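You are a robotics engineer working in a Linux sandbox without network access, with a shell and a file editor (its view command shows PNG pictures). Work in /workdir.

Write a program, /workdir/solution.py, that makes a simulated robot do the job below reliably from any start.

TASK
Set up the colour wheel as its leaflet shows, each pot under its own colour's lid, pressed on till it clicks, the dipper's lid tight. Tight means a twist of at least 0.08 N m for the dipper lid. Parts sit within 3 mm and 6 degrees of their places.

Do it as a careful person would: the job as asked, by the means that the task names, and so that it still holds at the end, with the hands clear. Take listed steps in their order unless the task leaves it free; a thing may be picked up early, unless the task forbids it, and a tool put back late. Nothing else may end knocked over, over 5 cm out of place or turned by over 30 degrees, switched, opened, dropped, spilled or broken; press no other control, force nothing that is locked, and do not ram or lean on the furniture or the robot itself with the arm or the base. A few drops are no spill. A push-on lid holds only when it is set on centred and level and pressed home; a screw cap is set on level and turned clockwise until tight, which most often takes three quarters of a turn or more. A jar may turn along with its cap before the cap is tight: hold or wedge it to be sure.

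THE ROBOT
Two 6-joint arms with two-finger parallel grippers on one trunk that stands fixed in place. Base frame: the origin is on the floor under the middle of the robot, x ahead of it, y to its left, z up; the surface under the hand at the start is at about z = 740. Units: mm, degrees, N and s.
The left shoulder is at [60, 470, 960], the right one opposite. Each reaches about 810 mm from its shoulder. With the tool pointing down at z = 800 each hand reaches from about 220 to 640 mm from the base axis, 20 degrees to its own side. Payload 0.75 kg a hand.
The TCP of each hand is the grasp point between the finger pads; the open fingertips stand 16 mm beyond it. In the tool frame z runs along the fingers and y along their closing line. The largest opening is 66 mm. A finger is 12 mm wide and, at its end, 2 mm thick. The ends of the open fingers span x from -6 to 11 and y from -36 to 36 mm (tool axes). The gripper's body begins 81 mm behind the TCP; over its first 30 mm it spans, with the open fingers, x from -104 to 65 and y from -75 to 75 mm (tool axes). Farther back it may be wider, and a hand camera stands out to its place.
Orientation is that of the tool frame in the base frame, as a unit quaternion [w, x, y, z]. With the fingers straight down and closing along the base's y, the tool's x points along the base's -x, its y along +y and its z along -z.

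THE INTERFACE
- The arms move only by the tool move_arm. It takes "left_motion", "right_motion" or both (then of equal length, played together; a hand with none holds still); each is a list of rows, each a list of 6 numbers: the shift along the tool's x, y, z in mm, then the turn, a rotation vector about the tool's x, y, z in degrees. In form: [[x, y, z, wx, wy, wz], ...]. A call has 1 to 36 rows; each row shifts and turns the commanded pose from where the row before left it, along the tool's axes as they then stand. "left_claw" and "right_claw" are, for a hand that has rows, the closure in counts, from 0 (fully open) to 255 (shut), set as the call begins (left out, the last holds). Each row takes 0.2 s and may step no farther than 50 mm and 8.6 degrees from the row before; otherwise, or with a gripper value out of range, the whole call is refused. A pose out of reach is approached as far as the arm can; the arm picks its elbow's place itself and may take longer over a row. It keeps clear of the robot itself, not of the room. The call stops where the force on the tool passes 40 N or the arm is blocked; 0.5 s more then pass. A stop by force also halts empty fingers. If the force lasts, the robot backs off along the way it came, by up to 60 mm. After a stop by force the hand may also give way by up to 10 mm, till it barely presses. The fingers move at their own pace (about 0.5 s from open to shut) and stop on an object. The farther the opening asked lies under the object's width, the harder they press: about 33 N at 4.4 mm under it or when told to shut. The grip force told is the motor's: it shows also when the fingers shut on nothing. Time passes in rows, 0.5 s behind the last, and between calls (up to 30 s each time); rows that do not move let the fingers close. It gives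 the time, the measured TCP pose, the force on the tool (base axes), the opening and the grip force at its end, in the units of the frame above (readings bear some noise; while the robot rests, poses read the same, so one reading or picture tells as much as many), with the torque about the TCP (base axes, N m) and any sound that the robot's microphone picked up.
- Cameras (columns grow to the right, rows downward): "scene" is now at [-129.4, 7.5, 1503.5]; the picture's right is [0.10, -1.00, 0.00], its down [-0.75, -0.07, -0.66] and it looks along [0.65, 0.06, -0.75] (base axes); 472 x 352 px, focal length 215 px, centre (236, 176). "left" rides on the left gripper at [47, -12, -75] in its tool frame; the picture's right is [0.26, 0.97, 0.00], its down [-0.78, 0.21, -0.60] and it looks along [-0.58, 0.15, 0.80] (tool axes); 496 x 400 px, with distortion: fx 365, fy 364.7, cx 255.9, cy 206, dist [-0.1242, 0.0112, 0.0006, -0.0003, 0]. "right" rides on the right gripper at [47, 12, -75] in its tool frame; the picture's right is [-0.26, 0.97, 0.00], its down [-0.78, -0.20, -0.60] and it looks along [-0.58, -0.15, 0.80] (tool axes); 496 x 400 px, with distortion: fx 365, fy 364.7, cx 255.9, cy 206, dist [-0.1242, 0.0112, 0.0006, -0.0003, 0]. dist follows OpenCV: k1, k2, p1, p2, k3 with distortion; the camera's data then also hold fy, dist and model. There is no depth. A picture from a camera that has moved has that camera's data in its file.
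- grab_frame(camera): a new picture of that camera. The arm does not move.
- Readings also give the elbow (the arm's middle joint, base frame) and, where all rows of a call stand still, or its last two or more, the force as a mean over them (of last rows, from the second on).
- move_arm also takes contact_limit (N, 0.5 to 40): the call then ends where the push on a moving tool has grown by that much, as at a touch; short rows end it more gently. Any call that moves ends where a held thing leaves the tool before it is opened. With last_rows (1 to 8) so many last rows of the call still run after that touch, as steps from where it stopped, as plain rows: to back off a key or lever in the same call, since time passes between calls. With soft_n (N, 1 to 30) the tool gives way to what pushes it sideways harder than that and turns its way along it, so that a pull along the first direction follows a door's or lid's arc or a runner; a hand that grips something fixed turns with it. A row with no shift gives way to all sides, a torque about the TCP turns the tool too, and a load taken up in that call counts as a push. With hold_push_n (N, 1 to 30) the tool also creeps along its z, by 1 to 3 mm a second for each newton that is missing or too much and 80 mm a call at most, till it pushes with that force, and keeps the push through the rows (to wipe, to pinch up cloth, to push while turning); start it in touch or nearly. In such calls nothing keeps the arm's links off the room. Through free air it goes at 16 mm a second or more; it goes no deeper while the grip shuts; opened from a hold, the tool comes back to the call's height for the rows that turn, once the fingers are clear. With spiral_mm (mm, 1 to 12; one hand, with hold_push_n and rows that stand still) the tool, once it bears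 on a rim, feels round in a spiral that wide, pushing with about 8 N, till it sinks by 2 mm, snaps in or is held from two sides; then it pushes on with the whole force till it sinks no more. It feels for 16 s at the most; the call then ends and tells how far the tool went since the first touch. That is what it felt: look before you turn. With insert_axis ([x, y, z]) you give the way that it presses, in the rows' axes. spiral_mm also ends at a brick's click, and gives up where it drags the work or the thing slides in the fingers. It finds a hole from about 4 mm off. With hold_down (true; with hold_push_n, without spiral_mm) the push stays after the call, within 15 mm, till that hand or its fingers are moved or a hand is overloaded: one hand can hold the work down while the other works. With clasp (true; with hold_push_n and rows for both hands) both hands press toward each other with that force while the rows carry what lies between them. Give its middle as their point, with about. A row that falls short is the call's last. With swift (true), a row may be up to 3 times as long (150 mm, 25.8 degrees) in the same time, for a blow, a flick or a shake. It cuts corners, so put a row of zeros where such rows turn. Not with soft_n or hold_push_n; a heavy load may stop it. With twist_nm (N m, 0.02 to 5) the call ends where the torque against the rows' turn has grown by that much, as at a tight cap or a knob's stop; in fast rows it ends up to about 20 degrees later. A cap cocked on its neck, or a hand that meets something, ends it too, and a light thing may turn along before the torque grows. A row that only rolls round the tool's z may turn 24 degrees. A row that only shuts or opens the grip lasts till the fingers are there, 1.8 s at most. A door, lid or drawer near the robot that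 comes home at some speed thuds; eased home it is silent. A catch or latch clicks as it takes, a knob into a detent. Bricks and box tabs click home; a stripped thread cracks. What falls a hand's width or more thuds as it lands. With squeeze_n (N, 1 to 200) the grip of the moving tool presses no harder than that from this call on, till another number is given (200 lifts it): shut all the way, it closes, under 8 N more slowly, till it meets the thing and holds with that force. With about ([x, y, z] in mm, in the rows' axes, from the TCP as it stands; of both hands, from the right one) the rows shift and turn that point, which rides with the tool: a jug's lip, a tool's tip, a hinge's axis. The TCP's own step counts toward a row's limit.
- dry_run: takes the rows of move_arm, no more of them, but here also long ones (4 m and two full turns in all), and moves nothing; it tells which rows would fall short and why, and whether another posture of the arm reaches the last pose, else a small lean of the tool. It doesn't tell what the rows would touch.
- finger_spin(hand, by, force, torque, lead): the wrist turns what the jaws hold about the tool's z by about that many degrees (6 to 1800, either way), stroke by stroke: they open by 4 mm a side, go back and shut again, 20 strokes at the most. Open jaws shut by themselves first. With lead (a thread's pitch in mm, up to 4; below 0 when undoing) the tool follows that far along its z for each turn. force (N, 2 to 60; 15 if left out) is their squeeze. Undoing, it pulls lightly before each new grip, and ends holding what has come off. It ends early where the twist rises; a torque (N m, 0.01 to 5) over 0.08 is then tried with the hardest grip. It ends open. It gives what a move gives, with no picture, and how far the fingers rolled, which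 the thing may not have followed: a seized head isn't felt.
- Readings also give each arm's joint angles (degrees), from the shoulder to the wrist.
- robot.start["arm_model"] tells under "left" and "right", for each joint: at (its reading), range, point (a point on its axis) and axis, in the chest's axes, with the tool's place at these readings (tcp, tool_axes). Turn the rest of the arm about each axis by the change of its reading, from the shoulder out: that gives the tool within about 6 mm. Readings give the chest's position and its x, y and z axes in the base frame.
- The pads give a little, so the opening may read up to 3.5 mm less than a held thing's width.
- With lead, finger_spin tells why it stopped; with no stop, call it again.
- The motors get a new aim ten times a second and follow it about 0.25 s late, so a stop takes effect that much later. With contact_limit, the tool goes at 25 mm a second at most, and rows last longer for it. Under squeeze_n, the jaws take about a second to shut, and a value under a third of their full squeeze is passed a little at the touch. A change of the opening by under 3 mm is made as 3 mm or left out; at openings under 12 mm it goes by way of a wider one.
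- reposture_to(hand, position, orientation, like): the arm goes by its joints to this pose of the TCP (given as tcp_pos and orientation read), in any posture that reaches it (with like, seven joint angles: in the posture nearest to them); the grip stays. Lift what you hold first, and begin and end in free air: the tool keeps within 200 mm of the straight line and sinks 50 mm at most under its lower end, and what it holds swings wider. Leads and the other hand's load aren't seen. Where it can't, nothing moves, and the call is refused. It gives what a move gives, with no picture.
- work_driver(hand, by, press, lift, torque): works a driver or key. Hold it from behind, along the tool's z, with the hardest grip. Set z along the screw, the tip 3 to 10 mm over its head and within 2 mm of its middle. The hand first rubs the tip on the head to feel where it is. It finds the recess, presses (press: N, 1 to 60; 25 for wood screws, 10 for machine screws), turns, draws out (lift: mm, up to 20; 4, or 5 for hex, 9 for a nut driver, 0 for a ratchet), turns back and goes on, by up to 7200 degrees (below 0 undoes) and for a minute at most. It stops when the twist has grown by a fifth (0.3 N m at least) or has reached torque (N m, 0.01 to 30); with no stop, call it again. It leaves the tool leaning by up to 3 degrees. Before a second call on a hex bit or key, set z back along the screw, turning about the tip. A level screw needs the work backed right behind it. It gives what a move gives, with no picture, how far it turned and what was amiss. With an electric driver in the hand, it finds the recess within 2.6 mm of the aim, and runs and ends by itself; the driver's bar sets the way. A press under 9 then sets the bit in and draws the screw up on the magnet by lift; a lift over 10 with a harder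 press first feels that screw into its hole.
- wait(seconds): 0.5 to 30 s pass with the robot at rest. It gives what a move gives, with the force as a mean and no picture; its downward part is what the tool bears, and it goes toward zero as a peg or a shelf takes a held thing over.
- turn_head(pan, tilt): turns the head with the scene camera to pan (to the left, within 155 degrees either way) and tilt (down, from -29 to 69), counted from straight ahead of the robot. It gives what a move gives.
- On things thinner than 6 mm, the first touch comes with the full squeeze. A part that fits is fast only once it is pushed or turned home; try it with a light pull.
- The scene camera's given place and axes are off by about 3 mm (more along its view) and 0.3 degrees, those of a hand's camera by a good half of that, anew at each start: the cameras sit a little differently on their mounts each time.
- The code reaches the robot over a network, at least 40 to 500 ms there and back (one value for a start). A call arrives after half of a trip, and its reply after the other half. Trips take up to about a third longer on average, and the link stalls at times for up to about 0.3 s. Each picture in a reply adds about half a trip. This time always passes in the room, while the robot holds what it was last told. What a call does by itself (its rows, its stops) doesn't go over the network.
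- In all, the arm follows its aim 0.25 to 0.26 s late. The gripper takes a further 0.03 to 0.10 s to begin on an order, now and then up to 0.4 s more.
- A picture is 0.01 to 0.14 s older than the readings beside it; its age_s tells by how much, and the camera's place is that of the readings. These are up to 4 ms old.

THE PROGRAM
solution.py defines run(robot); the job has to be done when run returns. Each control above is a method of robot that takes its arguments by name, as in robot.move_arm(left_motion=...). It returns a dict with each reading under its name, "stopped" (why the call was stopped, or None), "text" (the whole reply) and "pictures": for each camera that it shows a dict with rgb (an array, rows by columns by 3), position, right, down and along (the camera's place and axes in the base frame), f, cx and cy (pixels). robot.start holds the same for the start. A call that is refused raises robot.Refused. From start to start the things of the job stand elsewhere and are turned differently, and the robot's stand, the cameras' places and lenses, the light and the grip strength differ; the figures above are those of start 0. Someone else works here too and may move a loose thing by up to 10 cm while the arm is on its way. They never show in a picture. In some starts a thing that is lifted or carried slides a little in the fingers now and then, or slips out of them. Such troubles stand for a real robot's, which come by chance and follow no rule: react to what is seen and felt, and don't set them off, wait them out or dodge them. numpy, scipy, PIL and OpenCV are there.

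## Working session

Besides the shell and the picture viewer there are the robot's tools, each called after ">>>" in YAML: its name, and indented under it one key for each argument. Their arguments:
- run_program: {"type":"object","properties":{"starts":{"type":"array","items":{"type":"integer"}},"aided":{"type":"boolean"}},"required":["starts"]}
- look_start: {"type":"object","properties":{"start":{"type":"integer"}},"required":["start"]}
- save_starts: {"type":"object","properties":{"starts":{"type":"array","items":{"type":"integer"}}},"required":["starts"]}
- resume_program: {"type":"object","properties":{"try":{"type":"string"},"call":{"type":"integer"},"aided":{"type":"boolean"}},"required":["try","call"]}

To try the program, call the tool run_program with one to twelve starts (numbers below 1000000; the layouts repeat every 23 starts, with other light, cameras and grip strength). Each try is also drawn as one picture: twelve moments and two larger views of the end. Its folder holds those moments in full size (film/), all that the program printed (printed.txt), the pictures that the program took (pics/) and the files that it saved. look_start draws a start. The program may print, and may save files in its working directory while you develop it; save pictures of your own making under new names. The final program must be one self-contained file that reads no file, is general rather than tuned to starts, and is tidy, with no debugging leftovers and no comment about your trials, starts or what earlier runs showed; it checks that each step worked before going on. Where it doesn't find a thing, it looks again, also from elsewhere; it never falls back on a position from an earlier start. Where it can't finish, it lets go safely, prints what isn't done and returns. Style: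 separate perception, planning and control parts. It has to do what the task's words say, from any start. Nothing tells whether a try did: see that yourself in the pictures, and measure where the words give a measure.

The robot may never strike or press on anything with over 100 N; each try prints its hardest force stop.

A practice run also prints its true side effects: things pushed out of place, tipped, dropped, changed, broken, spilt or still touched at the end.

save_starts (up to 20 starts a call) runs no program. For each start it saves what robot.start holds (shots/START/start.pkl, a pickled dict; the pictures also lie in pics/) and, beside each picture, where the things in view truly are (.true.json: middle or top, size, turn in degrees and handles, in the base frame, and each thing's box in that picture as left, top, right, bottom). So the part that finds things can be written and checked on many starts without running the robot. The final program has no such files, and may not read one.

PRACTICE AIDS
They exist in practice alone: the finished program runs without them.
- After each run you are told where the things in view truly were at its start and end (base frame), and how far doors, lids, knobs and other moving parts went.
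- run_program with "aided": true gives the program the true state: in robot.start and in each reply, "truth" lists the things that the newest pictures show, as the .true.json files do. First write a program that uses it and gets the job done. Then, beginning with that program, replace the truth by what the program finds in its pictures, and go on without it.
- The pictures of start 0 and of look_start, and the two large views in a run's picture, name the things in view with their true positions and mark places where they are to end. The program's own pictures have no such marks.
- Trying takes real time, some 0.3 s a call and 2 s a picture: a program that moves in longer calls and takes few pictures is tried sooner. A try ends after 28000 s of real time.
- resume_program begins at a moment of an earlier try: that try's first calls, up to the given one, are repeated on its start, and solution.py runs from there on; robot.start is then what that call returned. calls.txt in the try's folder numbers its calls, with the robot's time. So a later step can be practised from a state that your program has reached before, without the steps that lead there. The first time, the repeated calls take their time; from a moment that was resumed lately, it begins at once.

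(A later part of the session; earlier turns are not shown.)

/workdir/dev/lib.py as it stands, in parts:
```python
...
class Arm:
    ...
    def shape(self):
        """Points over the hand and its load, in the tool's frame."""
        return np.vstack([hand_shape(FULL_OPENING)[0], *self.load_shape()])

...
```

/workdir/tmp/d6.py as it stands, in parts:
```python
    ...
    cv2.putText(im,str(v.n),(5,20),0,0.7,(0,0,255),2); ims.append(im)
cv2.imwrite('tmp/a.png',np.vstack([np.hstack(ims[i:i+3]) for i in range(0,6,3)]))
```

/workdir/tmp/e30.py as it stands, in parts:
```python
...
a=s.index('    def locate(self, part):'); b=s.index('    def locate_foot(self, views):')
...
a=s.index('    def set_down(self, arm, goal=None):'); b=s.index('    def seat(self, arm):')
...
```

>>> run_program:
  starts: [138,139,140,141,142,143,144,145,146,147,148,149]
  aided: false

```text
start 138: the program ran to its end; ended at 1261 s after 816 calls; force stops 0; side effects: none; picture: runs/038_start138/film.png
truly, at the start (base frame, mm): colour wheel disc middle [510.0, 60.0, 760.0], turned -90.0 degrees; yellow paint pot middle [450.0, 260.0, 769.0], turned -123.0 degrees; orange paint pot middle [628.0, 281.0, 769.0], turned -147.0 degrees; red paint pot middle [454.0, 404.0, 769.0], turned -104.0 degrees; pink paint pot middle [653.0, 107.0, 769.0], turned -71.0 degrees; purple paint pot middle [399.0, 198.0, 769.0], turned -167.0 degrees; blue paint pot middle [400.0, 396.0, 769.0], turned 170.0 degrees; teal paint pot middle [438.0, 317.0, 769.0], turned 11.0 degrees; green paint pot middle [344.0, 302.0, 757.0], turned 43.0 degrees; water dipper middle [639.0, 360.0, 777.0], turned 64.0 degrees; yellow pot lid middle [326.0, -266.0, 745.0], turned -18.0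 degrees; orange pot lid middle [443.0, -296.0, 757.0], turned 68.0 degrees; red pot lid middle [645.0, -132.0, 757.0], turned -36.0 degrees; pink pot lid middle [388.0, -81.0, 753.0], turned 71.0 degrees; purple pot lid middle [542.0, -81.0, 757.0], turned 103.0 degrees; blue pot lid middle [433.0, -156.0, 757.0], turned -90.0 degrees
truly, at the end (base frame, mm): colour wheel disc middle [510.0, 60.0, 760.0], turned -90.0 degrees; yellow paint pot middle [578.0, 60.0, 774.0], turned -90.0 degrees; orange paint pot middle [558.0, 12.0, 774.0], turned -170.0 degrees; red paint pot middle [510.0, -8.0, 774.0], turned 154.0 degrees; water dipper middle [510.0, 60.0, 782.0], turned 29.0 degrees; yellow pot lid middle [578.0, 60.0, 790.0], turned 21.0 degrees; orange pot lid middle [558.0, 12.0, 790.0], turned -12.0 degrees; red pot lid middle [510.0, -8.0, 790.0], turned -46.0 degrees; pink pot lid middle [462.0, 12.0, 790.0], turned -63.0 degrees; purple pot lid middle [441.0, 60.0, 790.0], turned 113.0 degrees; blue pot lid middle [462.0, 108.0, 790.0], turned -42.0 degrees; teal pot lid middle [510.0, 128.0, 790.0], turned 7.0 degrees; green pot lid middle [558.0, 107.0, 790.0], turned -179.0 degrees; dipper lid middle [510.0, 60.0, 805.0], turned -16.0 degrees
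calls 816 cpu 52

start 139: the program ran to its end; ended at 1203 s after 789 calls; force stops 0; side effects: none; picture: runs/038_start139/film.png
truly, at the start (base frame, mm): colour wheel disc middle [510.0, 10.0, 760.0], turned -90.0 degrees; yellow paint pot middle [380.0, 12.0, 757.0], turned -96.0 degrees; orange paint pot middle [651.0, 188.0, 769.0], turned -71.0 degrees; red paint pot middle [448.0, 196.0, 769.0], turned 104.0 degrees; pink paint pot middle [569.0, 226.0, 769.0], turned -90.0 degrees; purple paint pot middle [354.0, 272.0, 757.0], turned 89.0 degrees; blue paint pot middle [440.0, 277.0, 769.0], turned -152.0 degrees; teal paint pot middle [506.0, 218.0, 769.0], turned 82.0 degrees; green paint pot middle [444.0, 347.0, 769.0], turned 143.0 degrees; water dipper middle [623.0, 329.0, 777.0], turned 30.0 degrees; yellow pot lid middle [504.0, -269.0, 757.0], turned 128.0 degrees; orange pot lid middle [374.0, -303.0, 745.0], turned 36.0 degrees; red pot lid middle [654.0, -165.0, 757.0], turned 63.0 degrees; pink pot lid middle [472.0, -154.0, 757.0], turned 1.0 degrees; purple pot lid middle [560.0, -129.0, 757.0], turned 7.0 degrees; blue pot lid middle [433.0, -206.0, 757.0], turned -90.0 degrees
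truly, at the end (base frame, mm): colour wheel disc middle [511.0, 10.0, 760.0], turned -90.0 degrees; yellow paint pot middle [579.0, 10.0, 774.0], turned -39.0 degrees; orange paint pot middle [558.0, -38.0, 774.0], turned -156.0 degrees; water dipper middle [511.0, 10.0, 782.0], turned -31.0 degrees; yellow pot lid middle [579.0, 10.0, 790.0], turned -151.0 degrees; orange pot lid middle [558.0, -38.0, 790.0], turned 117.0 degrees; red pot lid middle [511.0, -58.0, 790.0], turned 53.0 degrees; purple pot lid middle [443.0, 10.0, 790.0], turned 26.0 degrees; teal pot lid middle [511.0, 78.0, 790.0], turned -55.0 degrees; green pot lid middle [558.0, 58.0, 790.0], turned -153.0 degrees; dipper lid middle [511.0, 10.0, 805.0], turned 36.0 degrees
calls 789 cpu 44

start 140: the program ran to its end; ended at 1244 s after 762 calls; force stops 0; side effects: none; picture: runs/038_start140/film.png
truly, at the start (base frame, mm): colour wheel disc middle [510.0, 60.0, 760.0], turned -90.0 degrees; yellow paint pot middle [501.0, 276.0, 769.0], turned -90.0 degrees; orange paint pot middle [587.0, 211.0, 769.0], turned 103.0 degrees; red paint pot middle [446.0, 207.0, 769.0], turned -98.0 degrees; pink paint pot middle [657.0, 160.0, 769.0], turned -76.0 degrees; purple paint pot middle [348.0, 334.0, 757.0], turned -104.0 degrees; blue paint pot middle [342.0, 278.0, 757.0], turned 42.0 degrees; teal paint pot middle [378.0, 219.0, 757.0], turned -46.0 degrees; green paint pot middle [427.0, 317.0, 769.0], turned 145.0 degrees; water dipper middle [533.0, 412.0, 777.0], turned 28.0 degrees; yellow pot lid middle [495.0, -223.0, 757.0], turned -155.0 degrees; orange pot lid middle [401.0, -283.0, 757.0], turned -45.0 degrees; red pot lid middle [569.0, -156.0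, 757.0], turned -90.0 degrees; pink pot lid middle [322.0, -42.0, 745.0], turned 99.0 degrees; purple pot lid middle [647.0, -109.0, 757.0], turned 147.0 degrees; blue pot lid middle [364.0, -132.0, 745.0], turned -36.0 degrees
truly, at the end (base frame, mm): colour wheel disc middle [511.0, 59.0, 760.0], turned -90.0 degrees; yellow paint pot middle [580.0, 59.0, 774.0], turned -58.0 degrees; orange paint pot middle [560.0, 11.0, 774.0], turned 111.0 degrees; water dipper middle [511.0, 59.0, 782.0], turned -28.0 degrees; yellow pot lid middle [580.0, 59.0, 790.0], turned -85.0 degrees; orange pot lid middle [560.0, 11.0, 790.0], turned 65.0 degrees; red pot lid middle [511.0, -9.0, 790.0], turned -90.0 degrees; pink pot lid middle [463.0, 11.0, 790.0], turned 120.0 degrees; purple pot lid middle [444.0, 59.0, 790.0], turned 167.0 degrees; blue pot lid middle [463.0, 107.0, 790.0], turned -24.0 degrees; teal pot lid middle [511.0, 127.0, 790.0], turned -40.0 degrees; green pot lid middle [559.0, 107.0, 790.0], turned -50.0 degrees; dipper lid middle [511.0, 59.0, 805.0], turned -146.0 degrees
calls 762 cpu 52

start 141: the program ran to its end; ended at 1438 s after 791 calls; force stops 0; side effects: none; picture: runs/038_start141/film.png
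truly, at the start (base frame, mm): colour wheel disc middle [510.0, -40.0, 760.0], turned -90.0 degrees; yellow paint pot middle [415.0, 315.0, 769.0], turned 128.0 degrees; orange paint pot middle [551.0, 138.0, 769.0], turned 114.0 degrees; red paint pot middle [370.0, 237.0, 757.0], turned -160.0 degrees; pink paint pot middle [629.0, 108.0, 769.0], turned 173.0 degrees; purple paint pot middle [351.0, 164.0, 757.0], turned 152.0 degrees; blue paint pot middle [484.0, 247.0, 769.0], turned 85.0 degrees; teal paint pot middle [473.0, 114.0, 769.0], turned 145.0 degrees; green paint pot middle [407.0, 93.0, 769.0], turned -66.0 degrees; water dipper middle [636.0, 190.0, 777.0], turned 73.0 degrees; yellow pot lid middle [399.0, -341.0, 757.0], turned 136.0 degrees; orange pot lid middle [509.0, -367.0, 757.0], turned 70.0 degrees; red pot lid middle [659.0, -186.0, 757.0], turned 177.0 degrees; pink pot lid middle [433.0, -190.0, 757.0], turned -90.0 degrees; purple pot lid middle [665.0, -135.0, 757.0], turned 23.0 degrees; blue pot lid middle [295.0, -191.0, 745.0], turned 151.0 degrees
truly, at the end (base frame, mm): colour wheel disc middle [510.0, -39.0, 760.0], turned -90.0 degrees; yellow paint pot middle [578.0, -39.0, 774.0], turned 85.0 degrees; orange paint pot middle [559.0, -87.0, 774.0], turned 104.0 degrees; red paint pot middle [510.0, -106.0, 774.0], turned -179.0 degrees; green paint pot middle [558.0, 9.0, 774.0], turned -27.0 degrees; water dipper middle [510.0, -38.0, 782.0], turned 30.0 degrees; yellow pot lid middle [578.0, -39.0, 790.0], turned -124.0 degrees; orange pot lid middle [559.0, -87.0, 790.0], turned 109.0 degrees; red pot lid middle [510.0, -106.0, 790.0], turned 177.0 degrees; pink pot lid middle [462.0, -86.0, 790.0], turned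 -70.0 degrees; purple pot lid middle [442.0, -38.0, 790.0], turned 21.0 degrees; blue pot lid middle [462.0, 10.0, 790.0], turned -159.0 degrees; teal pot lid middle [511.0, 29.0, 790.0], turned -31.0 degrees; green pot lid middle [558.0, 9.0, 790.0], turned -12.0 degrees; dipper lid middle [510.0, -38.0, 805.0], turned -150.0 degrees
calls 791 cpu 54

start 142: the program ran to its end; ended at 1230 s after 869 calls; force stops 0; side effects: none; picture: runs/038_start142/film.png
truly, at the start (base frame, mm): colour wheel disc middle [510.0, -40.0, 760.0], turned -90.0 degrees; yellow paint pot middle [373.0, 274.0, 757.0], turned 58.0 degrees; orange paint pot middle [593.0, 152.0, 769.0], turned 15.0 degrees; red paint pot middle [424.0, 301.0, 769.0], turned 94.0 degrees; pink paint pot middle [661.0, 135.0, 769.0], turned 122.0 degrees; purple paint pot middle [354.0, 207.0, 757.0], turned -168.0 degrees; blue paint pot middle [343.0, 143.0, 755.0], turned 99.0 degrees; teal paint pot middle [485.0, 288.0, 769.0], turned 73.0 degrees; green paint pot middle [482.0, 215.0, 769.0], turned 111.0 degrees; water dipper middle [651.0, 225.0, 777.0], turned -70.0 degrees; yellow pot lid middle [428.0, -385.0, 757.0], turned -17.0 degrees; orange pot lid middle [287.0, -273.0, 745.0], turned -92.0 degrees; red pot lid middle [630.0, -248.0, 757.0], turned 114.0 degrees; pink pot lid middle [328.0, -113.0, 745.0], turned -60.0 degrees; purple pot lid middle [567.0, -246.0, 757.0], turned 46.0 degrees; blue pot lid middle [301.0, -171.0, 745.0], turned -163.0 degrees
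truly, at the end (base frame, mm): colour wheel disc middle [510.0, -39.0, 760.0], turned -90.0 degrees; purple paint pot middle [442.0, -39.0, 774.0], turned 147.0 degrees; blue paint pot middle [461.0, 9.0, 774.0], turned 115.0 degrees; teal paint pot middle [509.0, 29.0, 774.0], turned 52.0 degrees; water dipper middle [510.0, -39.0, 782.0], turned -90.0 degrees; yellow pot lid middle [578.0, -39.0, 790.0], turned 87.0 degrees; orange pot lid middle [558.0, -87.0, 790.0], turned -175.0 degrees; red pot lid middle [510.0, -107.0, 790.0], turned 114.0 degrees; pink pot lid middle [462.0, -87.0, 790.0], turned -80.0 degrees; purple pot lid middle [442.0, -39.0, 790.0], turned 69.0 degrees; blue pot lid middle [461.0, 9.0, 790.0], turned -113.0 degrees; teal pot lid middle [509.0, 29.0, 790.0], turned -29.0 degrees; green pot lid middle [558.0, 9.0, 790.0], turned -44.0 degrees; dipper lid middle [510.0, -39.0, 805.0], turned -149.0 degrees
calls 869 cpu 62

start 143: the program ran to its end; ended at 1440 s after 834 calls; force stops 0; side effects: none; picture: runs/038_start143/film.png
truly, at the start (base frame, mm): colour wheel disc middle [510.0, 10.0, 760.0], turned -90.0 degrees; yellow paint pot middle [347.0, 256.0, 757.0], turned 26.0 degrees; orange paint pot middle [617.0, 220.0, 769.0], turned -144.0 degrees; red paint pot middle [353.0, 315.0, 757.0], turned -146.0 degrees; pink paint pot middle [664.0, 131.0, 769.0], turned -143.0 degrees; purple paint pot middle [443.0, 271.0, 769.0], turned -157.0 degrees; blue paint pot middle [419.0, 344.0, 769.0], turned 31.0 degrees; teal paint pot middle [447.0, 159.0, 769.0], turned -163.0 degrees; green paint pot middle [482.0, 372.0, 769.0], turned -104.0 degrees; water dipper middle [521.0, 306.0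, 777.0], turned -79.0 degrees; yellow pot lid middle [429.0, -306.0, 757.0], turned -165.0 degrees; orange pot lid middle [497.0, -340.0, 757.0], turned 32.0 degrees; red pot lid middle [581.0, -147.0, 757.0], turned -178.0 degrees; pink pot lid middle [446.0, -183.0, 757.0], turned 31.0 degrees; purple pot lid middle [647.0, -191.0, 757.0], turned -172.0 degrees; blue pot lid middle [339.0, -177.0, 745.0], turned -149.0 degrees
truly, at the end (base frame, mm): colour wheel disc middle [512.0, 9.0, 760.0], turned -90.0 degrees; yellow paint pot middle [580.0, 9.0, 774.0], turned -81.0 degrees; orange paint pot middle [560.0, -39.0, 774.0], turned 157.0 degrees; water dipper middle [512.0, 9.0, 782.0], turned -92.0 degrees; yellow pot lid middle [580.0, 9.0, 790.0], turned -74.0 degrees; orange pot lid middle [560.0, -39.0, 790.0], turned 25.0 degrees; red pot lid middle [512.0, -59.0, 790.0], turned -178.0 degrees; pink pot lid middle [464.0, -39.0, 790.0], turned 52.0 degrees; purple pot lid middle [444.0, 9.0, 790.0], turned -132.0 degrees; blue pot lid middle [463.0, 57.0, 790.0], turned 112.0 degrees; teal pot lid middle [512.0, 77.0, 790.0], turned -39.0 degrees; green pot lid middle [560.0, 57.0, 790.0], turned -50.0 degrees; dipper lid middle [512.0, 9.0, 805.0], turned 135.0 degrees
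calls 834 cpu 45

start 144: the program ran to its end; ended at 1125 s after 808 calls; force stops 0; side effects: none; picture: runs/038_start144/film.png
truly, at the start (base frame, mm): colour wheel disc middle [510.0, -140.0, 760.0], turned -90.0 degrees; yellow paint pot middle [492.0, 171.0, 769.0], turned 1.0 degrees; orange paint pot middle [655.0, -197.0, 769.0], turned 30.0 degrees; red paint pot middle [490.0, 28.0, 769.0], turned 175.0 degrees; pink paint pot middle [666.0, -128.0, 769.0], turned -123.0 degrees; purple paint pot middle [371.0, 69.0, 757.0], turned 179.0 degrees; blue paint pot middle [397.0, 224.0, 769.0], turned 97.0 degrees; teal paint pot middle [469.0, 223.0, 769.0], turned 125.0 degrees; green paint pot middle [361.0, 162.0, 757.0], turned -167.0 degrees; water dipper middle [572.0, 234.0, 777.0], turned 92.0 degrees; yellow pot lid middle [299.0, -397.0, 745.0], turned -94.0 degrees; orange pot lid middle [431.0, -482.0, 757.0], turned 75.0 degrees; red pot lid middle [594.0, -363.0, 757.0], turned 113.0 degrees; pink pot lid middle [460.0, -282.0, 757.0], turned -34.0 degrees; purple pot lid middle [655.0, -261.0, 757.0], turned -136.0 degrees; blue pot lid middle [338.0, -247.0, 745.0], turned -158.0 degrees
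truly, at the end (base frame, mm): colour wheel disc middle [510.0, -140.0, 760.0], turned -90.0 degrees; yellow paint pot middle [578.0, -140.0, 774.0], turned -50.0 degrees; red paint pot middle [510.0, -208.0, 774.0], turned 145.0 degrees; pink paint pot middle [462.0, -188.0, 774.0], turned -83.0 degrees; purple paint pot middle [442.0, -140.0, 774.0], turned 139.0 degrees; blue paint pot middle [462.0, -92.0, 774.0], turned 27.0 degrees; teal paint pot middle [510.0, -72.0, 774.0], turned 92.0 degrees; green paint pot middle [558.0, -92.0, 774.0], turned 144.0 degrees; water dipper middle [510.0, -140.0, 782.0], turned 28.0 degrees; yellow pot lid middle [578.0, -140.0, 790.0], turned -174.0 degrees; orange pot lid middle [558.0, -188.0, 790.0], turned 105.0 degrees; red pot lid middle [510.0, -208.0, 790.0], turned 133.0 degrees; pink pot lid middle [462.0, -188.0, 790.0], turned -13.0 degrees; purple pot lid middle [442.0, -140.0, 790.0], turned -116.0 degrees; blue pot lid middle [462.0, -92.0, 790.0], turned -148.0 degrees; teal pot lid middle [510.0, -72.0, 790.0], turned -70.0 degrees
calls 808 cpu 45

start 145: the program ran to its end; ended at 1276 s after 832 calls; force stops 0; side effects: none; picture: runs/038_start145/film.png
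truly, at the start (base frame, mm): colour wheel disc middle [515.0, -40.0, 760.0], turned -90.0 degrees; yellow paint pot middle [365.0, -121.0, 757.0], turned -105.0 degrees; orange paint pot middle [630.0, 178.0, 769.0], turned -162.0 degrees; red paint pot middle [418.0, 246.0, 769.0], turned -39.0 degrees; pink paint pot middle [623.0, 117.0, 769.0], turned -167.0 degrees; purple paint pot middle [459.0, 315.0, 769.0], turned -42.0 degrees; blue paint pot middle [452.0, 122.0, 769.0], turned -58.0 degrees; teal paint pot middle [348.0, 156.0, 757.0], turned 148.0 degrees; green paint pot middle [367.0, 304.0, 757.0], turned 40.0 degrees; water dipper middle [529.0, 307.0, 777.0], turned -84.0 degrees; yellow pot lid middle [354.0, -339.0, 745.0], turned -41.0 degrees; orange pot lid middle [502.0, -402.0, 757.0], turned -128.0 degrees; red pot lid middle [655.0, -246.0, 757.0], turned 89.0 degrees; pink pot lid middle [393.0, -202.0, 753.0], turned 143.0 degrees; purple pot lid middle [601.0, -200.0, 757.0], turned -93.0 degrees; blue pot lid middle [439.0, -257.0, 757.0], turned -90.0 degrees
truly, at the end (base frame, mm): colour wheel disc middle [516.0, -40.0, 760.0], turned -90.0 degrees; yellow paint pot middle [584.0, -39.0, 774.0], turned -165.0 degrees; red paint pot middle [517.0, -108.0, 774.0], turned -59.0 degrees; pink paint pot middle [469.0, -88.0, 774.0], turned 143.0 degrees; purple paint pot middle [448.0, -40.0, 774.0], turned -123.0 degrees; blue paint pot middle [468.0, 8.0, 774.0], turned -68.0 degrees; teal paint pot middle [516.0, 28.0, 774.0], turned 139.0 degrees; green paint pot middle [564.0, 8.0, 774.0], turned -88.0 degrees; water dipper middle [516.0, -39.0, 782.0], turned -90.0 degrees; yellow pot lid middle [584.0, -39.0, 790.0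], turned -139.0 degrees; orange pot lid middle [564.0, -88.0, 790.0], turned -129.0 degrees; red pot lid middle [517.0, -108.0, 790.0], turned 99.0 degrees; pink pot lid middle [469.0, -88.0, 790.0], turned 17.0 degrees; purple pot lid middle [448.0, -40.0, 790.0], turned -74.0 degrees; blue pot lid middle [468.0, 8.0, 790.0], turned -110.0 degrees; teal pot lid middle [516.0, 28.0, 790.0], turned -104.0 degrees
calls 832 cpu 69

start 146: the program ran to its end; ended at 1461 s after 939 calls; force stops 1, the hardest at 40 N; side effects: none; picture: runs/038_start146/film.png
truly, at the start (base frame, mm): colour wheel disc middle [510.0, -90.0, 760.0], turned -90.0 degrees; yellow paint pot middle [507.0, 279.0, 769.0], turned -69.0 degrees; orange paint pot middle [565.0, 101.0, 769.0], turned 111.0 degrees; red paint pot middle [460.0, 150.0, 769.0], turned 178.0 degrees; pink paint pot middle [619.0, 66.0, 769.0], turned 127.0 degrees; purple paint pot middle [368.0, 56.0, 755.0], turned -89.0 degrees; blue paint pot middle [380.0, 131.0, 757.0], turned -145.0 degrees; teal paint pot middle [368.0, 229.0, 757.0], turned -4.0 degrees; green paint pot middle [488.0, 80.0, 769.0], turned 160.0 degrees; water dipper middle [610.0, 186.0, 777.0], turned 36.0 degrees; yellow pot lid middle [321.0, -366.0, 745.0], turned 23.0 degrees; orange pot lid middle [384.0, -440.0, 752.0], turned 14.0 degrees; red pot lid middle [587.0, -257.0, 757.0], turned -14.0 degrees; pink pot lid middle [497.0, -299.0, 757.0], turned -5.0 degrees; purple pot lid middle [643.0, -233.0, 757.0], turned 126.0 degrees; blue pot lid middle [397.0, -263.0, 757.0], turned -10.0 degrees
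truly, at the end (base frame, mm): colour wheel disc middle [511.0, -89.0, 760.0], turned -90.0 degrees; yellow paint pot middle [579.0, -89.0, 774.0], turned -139.0 degrees; orange paint pot middle [559.0, -137.0, 774.0], turned 22.0 degrees; red paint pot middle [510.0, -157.0, 774.0], turned 139.0 degrees; pink paint pot middle [463.0, -137.0, 774.0], turned 56.0 degrees; purple paint pot middle [443.0, -89.0, 774.0], turned -18.0 degrees; blue paint pot middle [462.0, -41.0, 774.0], turned -118.0 degrees; teal paint pot middle [511.0, -21.0, 774.0], turned -104.0 degrees; green paint pot middle [559.0, -41.0, 774.0], turned 127.0 degrees; water dipper middle [511.0, -89.0, 782.0], turned -31.0 degrees; yellow pot lid middle [579.0, -89.0, 790.0], turned -59.0 degrees; orange pot lid middle [559.0, -137.0, 790.0], turned 112.0 degrees; red pot lid middle [510.0, -157.0, 790.0], turned -4.0 degrees; pink pot lid middle [463.0, -137.0, 790.0], turned 25.0 degrees; purple pot lid middle [443.0, -89.0, 790.0], turned 146.0 degrees; blue pot lid middle [462.0, -41.0, 790.0], turned 10.0 degrees
calls 939 cpu 56

start 147: the program ran to its end; ended at 1472 s after 989 calls; force stops 0; side effects: none; picture: runs/038_start147/film.png
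truly, at the start (base frame, mm): colour wheel disc middle [520.0, -36.0, 760.0], turned -89.0 degrees; yellow paint pot middle [353.0, 124.0, 755.0], turned 87.0 degrees; orange paint pot middle [660.0, 31.0, 769.0], turned 68.0 degrees; red paint pot middle [491.0, 176.0, 769.0], turned -89.0 degrees; pink paint pot middle [625.0, 149.0, 769.0], turned 175.0 degrees; purple paint pot middle [343.0, 169.0, 757.0], turned 14.0 degrees; blue paint pot middle [348.0, 238.0, 755.0], turned 88.0 degrees; teal paint pot middle [421.0, 173.0, 769.0], turned 89.0 degrees; green paint pot middle [365.0, 330.0, 755.0], turned -92.0 degrees; water dipper middle [538.0, 299.0, 777.0], turned -2.0 degrees; yellow pot lid middle [489.0, -369.0, 757.0], turned -58.0 degrees; orange pot lid middle [315.0, -297.0, 745.0], turned 74.0 degrees; red pot lid middle [628.0, -251.0, 757.0], turned 160.0 degrees; pink pot lid middle [338.0, -113.0, 745.0], turned -61.0 degrees; purple pot lid middle [562.0, -196.0, 757.0], turned 138.0 degrees; blue pot lid middle [429.0, -234.0, 757.0], turned 83.0 degrees
truly, at the end (base frame, mm): colour wheel disc middle [520.0, -35.0, 760.0], turned -89.0 degrees; yellow paint pot middle [588.0, -34.0, 774.0], turned 15.0 degrees; red paint pot middle [521.0, -102.0, 774.0], turned -148.0 degrees; pink paint pot middle [473.0, -83.0, 774.0], turned 125.0 degrees; purple paint pot middle [452.0, -35.0, 774.0], turned 45.0 degrees; blue paint pot middle [471.0, 13.0, 774.0], turned 152.0 degrees; teal paint pot middle [519.0, 33.0, 774.0], turned 90.0 degrees; green paint pot middle [567.0, 14.0, 774.0], turned -139.0 degrees; water dipper middle [520.0, -35.0, 782.0], turned -91.0 degrees; yellow pot lid middle [588.0, -34.0, 790.0], turned 53.0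 degrees; orange pot lid middle [569.0, -82.0, 790.0], turned -173.0 degrees; red pot lid middle [521.0, -102.0, 790.0], turned 171.0 degrees; pink pot lid middle [473.0, -83.0, 790.0], turned -50.0 degrees; purple pot lid middle [452.0, -35.0, 790.0], turned 159.0 degrees; blue pot lid middle [471.0, 13.0, 790.0], turned 114.0 degrees; teal pot lid middle [519.0, 33.0, 790.0], turned 169.0 degrees
calls 989 cpu 75

start 148: the program ran to its end; ended at 1247 s after 857 calls; force stops 0; side effects: none; picture: runs/038_start148/film.png
truly, at the start (base frame, mm): colour wheel disc middle [510.0, -90.0, 760.0], turned -90.0 degrees; yellow paint pot middle [487.0, 179.0, 769.0], turned -108.0 degrees; orange paint pot middle [565.0, 104.0, 769.0], turned -30.0 degrees; red paint pot middle [492.0, 282.0, 769.0], turned 132.0 degrees; pink paint pot middle [623.0, 69.0, 769.0], turned 74.0 degrees; purple paint pot middle [420.0, 96.0, 769.0], turned -167.0 degrees; blue paint pot middle [367.0, 213.0, 757.0], turned 99.0 degrees; teal paint pot middle [352.0, -202.0, 757.0], turned -14.0 degrees; green paint pot middle [428.0, 271.0, 769.0], turned -38.0 degrees; water dipper middle [633.0, 136.0, 777.0], turned 100.0 degrees; yellow pot lid middle [423.0, -462.0, 757.0], turned -152.0 degrees; orange pot lid middle [289.0, -320.0, 745.0], turned -141.0 degrees; red pot lid middle [667.0, -201.0, 757.0], turned -30.0 degrees; pink pot lid middle [351.0, -305.0, 745.0], turned 5.0 degrees; purple pot lid middle [623.0, -314.0, 757.0], turned -159.0 degrees; blue pot lid middle [449.0, -288.0, 757.0], turned -19.0 degrees
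truly, at the end (base frame, mm): colour wheel disc middle [510.0, -90.0, 760.0], turned -90.0 degrees; yellow paint pot middle [578.0, -90.0, 774.0], turned -163.0 degrees; orange paint pot middle [558.0, -138.0, 774.0], turned -61.0 degrees; red paint pot middle [510.0, -158.0, 774.0], turned 70.0 degrees; pink paint pot middle [463.0, -138.0, 774.0], turned 5.0 degrees; purple paint pot middle [443.0, -89.0, 774.0], turned -160.0 degrees; blue paint pot middle [463.0, -41.0, 774.0], turned 38.0 degrees; teal paint pot middle [510.0, -22.0, 774.0], turned -45.0 degrees; green paint pot middle [559.0, -41.0, 774.0], turned -110.0 degrees; water dipper middle [510.0, -89.0, 782.0], turned 29.0 degrees; yellow pot lid middle [578.0, -90.0, 790.0], turned -173.0 degrees; orange pot lid middle [558.0, -138.0, 790.0], turned 128.0 degrees; red pot lid middle [510.0, -158.0, 790.0], turned -31.0 degrees; pink pot lid middle [463.0, -138.0, 790.0], turned 10.0 degrees; purple pot lid middle [443.0, -89.0, 790.0], turned -130.0 degrees; blue pot lid middle [463.0, -41.0, 790.0], turned -1.0 degrees
calls 857 cpu 56

start 149: the program ran to its end; ended at 1293 s after 939 calls; force stops 0; side effects: none; picture: runs/038_start149/film.png
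truly, at the start (base frame, mm): colour wheel disc middle [510.0, -40.0, 760.0], turned -90.0 degrees; yellow paint pot middle [430.0, 212.0, 769.0], turned -128.0 degrees; orange paint pot middle [653.0, -22.0, 769.0], turned -75.0 degrees; red paint pot middle [344.0, 249.0, 757.0], turned 178.0 degrees; pink paint pot middle [630.0, 95.0, 769.0], turned -126.0 degrees; purple paint pot middle [367.0, 130.0, 755.0], turned 90.0 degrees; blue paint pot middle [421.0, 274.0, 769.0], turned 4.0 degrees; teal paint pot middle [367.0, -150.0, 757.0], turned 37.0 degrees; green paint pot middle [460.0, 342.0, 769.0], turned 162.0 degrees; water dipper middle [633.0, 292.0, 777.0], turned -105.0 degrees; yellow pot lid middle [342.0, -361.0, 745.0], turned -26.0 degrees; orange pot lid middle [457.0, -406.0, 757.0], turned -20.0 degrees; red pot lid middle [664.0, -212.0, 757.0], turned -57.0 degrees; pink pot lid middle [433.0, -190.0, 757.0], turned -90.0 degrees; purple pot lid middle [592.0, -219.0, 757.0], turned -144.0 degrees; blue pot lid middle [433.0, -256.0, 757.0], turned -90.0 degrees
truly, at the end (base frame, mm): colour wheel disc middle [511.0, -39.0, 760.0], turned -90.0 degrees; yellow paint pot middle [579.0, -39.0, 774.0], turned 132.0 degrees; red paint pot middle [511.0, -107.0, 774.0], turned 168.0 degrees; pink paint pot middle [463.0, -87.0, 774.0], turned 164.0 degrees; purple paint pot middle [443.0, -39.0, 774.0], turned -45.0 degrees; blue paint pot middle [462.0, 9.0, 774.0], turned 10.0 degrees; teal paint pot middle [512.0, 28.0, 774.0], turned 57.0 degrees; green paint pot middle [559.0, 8.0, 774.0], turned -149.0 degrees; water dipper middle [511.0, -39.0, 782.0], turned -151.0 degrees; yellow pot lid middle [579.0, -39.0, 790.0], turned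 -125.0 degrees; orange pot lid middle [559.0, -88.0, 790.0], turned -20.0 degrees; red pot lid middle [511.0, -107.0, 790.0], turned -57.0 degrees; pink pot lid middle [463.0, -87.0, 790.0], turned -68.0 degrees; purple pot lid middle [443.0, -39.0, 790.0], turned -120.0 degrees; blue pot lid middle [462.0, 9.0, 790.0], turned -90.0 degrees; teal pot lid middle [512.0, 28.0, 790.0], turned -40.0 degrees
calls 939 cpu 49
```

```bash
cd /workdir && cat tmp/sum.py | head -60 && python3 tmp/sum.py -b runs/038_* 2>&1 | cut -c1-400
```

```text
import sys,re
def summ(run,parts=None):
    cur=None; out=[]
    for l in open('runs/%s/trace.txt'%run):
        n=l[:5].strip(); s=l[5:].strip()
        if s.startswith('> install'): out.append('\n%s %s:'%(n,s[10:]))
        elif s.startswith('plan'):
            m=re.search(r'Move\((\S+) (\S+) lean (\S+) goal (\S+)',s); out.append('P(%s,%s,%s%s)'%(m[1],m[2],m[3],'' if m[4].startswith('None') else ',via'))
        elif s.startswith('< lower'): out.append('low %s'%s.split('= ')[1])
        elif s.startswith('< wiggle'): out.append('WIG %s'%s.split('= ')[1])
        elif s.startswith('< settle') and 0: out.append(s.split('= ')[1])
        elif s.startswith('< stroke'): out.append('s'+s.split('= ')[1][0])
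        elif s.startswith('!!'): out.append('!'+' '.join(s.split()[2:5])[:30].replace('None ','').split('[')[0])
        elif re.match(r'< (pick|insert|inspect|check_seat|press|screw|seat|locate|review)',s) and s.endswith('False'): out.append(s.split()[1].upper()+'-NO')
        elif re.match(r'[<>] (find_wheel|make_room|drag_wheel|turn_over|review)',s) and not (s[0]=='<' and 'find_wheel' not in s): out.append(s.split()[1].upper())
        elif s.startswith('< triangulate'): out.append('TRI'+('-NO' if '= None' in s else ''))
        elif s.startswith('SLIP') or s.startswith('note'): out.append(s)
        elif 'Traceback' in l: out.append('CRASH')
    text=' '.join(out).replace('!stopped in row ','').replace('!snap','')
    if BRIEF: text='\n'.join(l for l in text.split('\n') if re.search('NO|SLIP|CRASH|TRI|DRAG|TURN|ROOM|note|!|.FIND',l) or l.count('low')>1+l.count('via'))
    print(run,text)
BRIEF=sys.argv[1]=='-b'
for r in sys.argv[1+BRIEF:]: summ(r.replace('runs/',''))
038_start138 80 dipper: P(0.0,L,16) low 1.62 FIND_WHEEL INSPECT-NO P(0.0,L,16) low 6.45 FIND_WHEEL 
331 yellow pot: P(2.2,L,22) CHECK_SEAT-NO FIND_WHEEL low 1.42 
753 yellow lid: P(5.6,R,0,via) low 0.15 P(1.5,L,22) low 1.74  
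038_start139 80 dipper: P(0.6,L,22) low 1.34 FIND_WHEEL 
330 yellow pot: P(8.4,L,31) low 0.33 
429 purple pot: P(0.3,L,8) CHECK_SEAT-NO FIND_WHEEL low 6.57 
729 yellow lid: P(10.9,R,0,via) low 1.25 P(6.9,L,31) low 1.87  
038_start140 80 dipper: P(0.1,L,16) low 9.46 FIND_WHEEL 
209 pink pot: P(2.0,L,27) low 3.67 FIND_WHEEL INSPECT-NO P(0.3,R,22) low 8.75 WIG 1.12 
332 yellow pot: P(1.8,L,22) low 0.59 
714 yellow lid: P(5.5,R,8,via) low 1.77 P(1.4,L,22) low 1.43  
038_start141 80 dipper: LOCATE_FOOT-NO P(4.1,L,27) low 9.24 FIND_WHEEL 
351 yellow pot: P(6.9,L,8,via) low 1.34 P(2.9,R,27) low 11.43 WIG 11.32 INSERT-NO low 8.95 WIG 0.47 
754 yellow lid: P(3.9,R,27) low 1.71  
038_start142 80 dipper: P(3.2,L,27) low 9.52 FIND_WHEEL 
214 pink pot: P(5.7,L,31) low 1.25 FIND_WHEEL INSPECT-NO P(0.0,R,0) low 1.05 
371 yellow pot: P(6.8,L,0,via) low -0.00 P(2.8,R,27) low 2.03 
553 purple pot: P(1.3,L,16) PICK-NO P(0.7,R,22) low 1.63 
830 yellow lid: P(3.7,R,27) low 1.15  
038_start143 80 dipper: P(0.8,L,22) low 2.34 FIND_WHEEL 
213 pink pot: P(7.9,L,35) PICK-NO P(8.0,L,35) low 8.02 WIG -0.35 
353 yellow pot: P(12.0,L,35) low 3.40 
772 yellow lid: P(13.4,R,0,via) low 0.11 P(9.5,L,35) low 5.49 WIG 1.44  
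038_start144 80 dipper: P(4.0,L,8,via) low 2.38 P(0.0,R,8) low 1.79 FIND_WHEEL 
319 yellow pot: P(4.0,L,8,via) low 0.39 P(0.0,R,16) low 0.36 
771 yellow lid: P(1.4,R,16) low 1.63  
038_start145 80 dipper: LOCATE_FOOT-NO LOCATE_FOOT-NO LOCATE_FOOT-NO P(5.0,L,31) low 7.95 FIND_WHEEL 
413 yellow pot: P(3.8,R,27) low 0.21 
794 yellow lid: P(4.2,R,27) low 1.15  
038_start146 80 dipper: P(4.3,L,16,via) low 1.17 P(0.0,R,8) low -0.62 FIND_WHEEL 
383 yellow pot: P(4.5,L,8,via) low 0.91 P(0.5,R,22) low 0.43 
649 teal lid: P(1.3,R,16) PICK-NO P(1.4,R,16) low 3.03   
899 yellow lid: P(2.0,R,22) low 1.80  
038_start147 94 dipper: P(4.4,L,0,via) SLIP P(4.4,L,0,via) low 2.14 P(0.3,R,22) low 7.76 FIND_WHEEL 
401 yellow pot: P(12.3,L,-105,via) low 1.65 P(17.8,L,55,via) low 1.08 P(5.0,R,31) low 6.38 WIG 1.02 
802 purple lid: P(0.0,R,8) low 3.96 WIG 3.70 INSERT-NO low 2.21   
955 yellow lid: P(5.7,R,31) low 1.48  
038_start148 80 dipper: P(5.4,L,27,via) low 0.35 P(0.0,R,16) low 1.34 FIND_WHEEL 
387 yellow pot: P(4.5,L,8,via) PICK-NO P(4.5,L,8,via) low 2.93 P(0.5,R,22) low 1.85 
819 yellow lid: P(1.6,R,22) low 1.44  
038_start149 101 dipper: P(4.6,L,31) low 6.98 FIND_WHEEL 
356 yellow pot: P(9.7,L,0,via) low 1.70 P(5.6,R,31) low 8.47 WIG 2.68 INSERT-NO low 8.23 WIG 8.38 INSERT-NO low 3.15 
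697 blue lid: P(0.9,R,16) low 6.05 WIG 6.00 INSERT-NO low 4.34 WIG 1.89   
897 yellow lid: P(6.2,R,31) low 2.62  
```

```bash
cd /workdir && grep -n "!! .* stopped\|SLIP" runs/038_*/trace.txt | grep -v "torque grew" | cut -c1-260; ls runs/038_start146/film | head -20
```

```text
runs/038_start146/trace.txt:437: 655    !! right stopped in row 6 (right hand): the force on the tool passed its limit at 40 N (the readings are from after the stop); the commanded pose is now the measured one None [ 311.7 -185.6  757.4] [1.0, 0.1, -0.3] [0.01
runs/038_start147/trace.txt:22: 110     !! left stopped in row 4 (left hand): the held thing left the tool; the commanded pose is now the measured one None [539.6 298.  820.3] [1.0, -0.2, -3.1] [0.04, -0.05, -0.01] 0.0
runs/038_start147/trace.txt:23: 110     SLIP
00_0s.png
01_36s.png
02_91s.png
03_149s.png
04_242s.png
05_337s.png
06_518s.png
07_714s.png
08_881s.png
09_1029s.png
10_1269s.png
11_1461s.png
```

```bash
cd /workdir && sed -n 425,460p runs/038_start146/trace.txt | cut -c1-220; python3 - <<'E'
import cv2,glob,numpy as np
ims=[]
for d in sorted(glob.glob('runs/038_*')):
    f=sorted(glob.glob(d+'/film/*.png'))[-1]; im=cv2.imread(f); print(im.shape,end=' ')
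    im=cv2.resize(im,(480,int(480*im.shape[0]/im.shape[1]))); cv2.putText(im,d[-3:],(5,40),0,0.8,(0,0,255),2); ims.append(im)
cv2.imwrite('tmp/a.png',np.vstack([np.hstack(ims[i:i+4]) for i in range(0,12,4)]))
E
```

```text
 639   < inspect R green lid = True
 639   > press R green lid
 646    < settle R [558.7 -43.9 817.7]<157.7@39 [ 8.2  0.  16.5] = [ 0.3 -0.3  0.1]
 648    !! right None snap [560.6 -43.  812.8] [-2.3, -2.1, 10.8] [-0.05, 0.13, 0.0] 0.0
 649   < press = True
 649  < install = None
 649  > install teal lid
 649   > carry teal lid
 651    < recognise teal lid [ 310.4 -185.8  750. ]<0.0@-81 = [ 311.6 -185.3  749.9]<0.0@-40
 651    < locate teal lid = None
 651    plan teal lid [ 311.6 -185.3  749.9]<0.0@-40 Move(1.3 R lean 16 goal None)
 654    < recognise teal lid [ 311.6 -185.3  749.9]<0.0@-40 = [ 311.3 -187.3  749.8]<0.0@109
 655    !! right stopped in row 6 (right hand): the force on the tool passed its limit at 40 N (the readings are from after the stop); the commanded pose is now the measured one None [ 311.7 -185.6  757.4] [1.0, 0.1, -0.
 655    < pick R teal lid [ 0.1 -0.4 10.5]<164.0@100 = False
 655   < carry = None
 655   > carry teal lid
 664    < find_pose teal lid [ 311.3 -187.3  744.8] = [ 310.8 -186.6  749.5]<0.3@147
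 664    < locate teal lid = None
 664    plan teal lid [ 310.8 -186.6  750. ]<0.0@147 Move(1.4 R lean 16 goal None)
 668    < recognise teal lid [ 310.8 -186.6  750. ]<0.0@147 = [ 311.4 -187.1  750. ]<0.0@138
 672    < settle R [ 311.5 -187.5  760.5]<164.0@107 [ 3.2  0.  16.5] = [-2.4 -0.9  3.3]
 673    < pick R teal lid [-0.3  0.3 10.5]<164.0@-40 = True
 673    > seat R
 677     < recognise teal lid [511.7 -23.2 832.2]<0.9@41 = [511.  -23.4 832. ]<0.9@50
 677     < hover R [509.3 -24.8 802.3]<163.8@52 = 
 677     wheel True [-0.5 -0.2  0.2] 0.0
 677     < recognise teal pot [509.  -24.7 790.9]<0.3@-41 [3.  3.  0.5 0.  0.  0. ] = [509.5 -24.5 791. ]<0.2@-37
 677     < check_seat R = True
 681     < settle R [509.4 -25.3 810.9]<163.8@43 [ 5.1  0.2 16.7] = [-0.2 -0.2  0.5]
 685     < settle R [509.4 -25.3 806.9]<163.8@43 [ 5.1  0.2 16.7] = [-1.8 -1.5 -1.2]
 686     < lower R [509.4 -25.3 802.8]<163.8@43 5.60 = 3.03
 686     < insert R [510.  -24.6 802.8]<163.8@43 5.60 = True
 689     < let_go R lid = None
 689    < seat = True
 689   < carry = R
 690   wheel True [-0.2 -0.3  0.1] 0.0
(400, 640, 3) (400, 640, 3) (400, 640, 3) (400, 640, 3) (400, 640, 3) (400, 640, 3) (400, 640, 3) (400, 640, 3) (400, 640, 3) (400, 640, 3) (400, 640, 3) (400, 640, 3) 
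```

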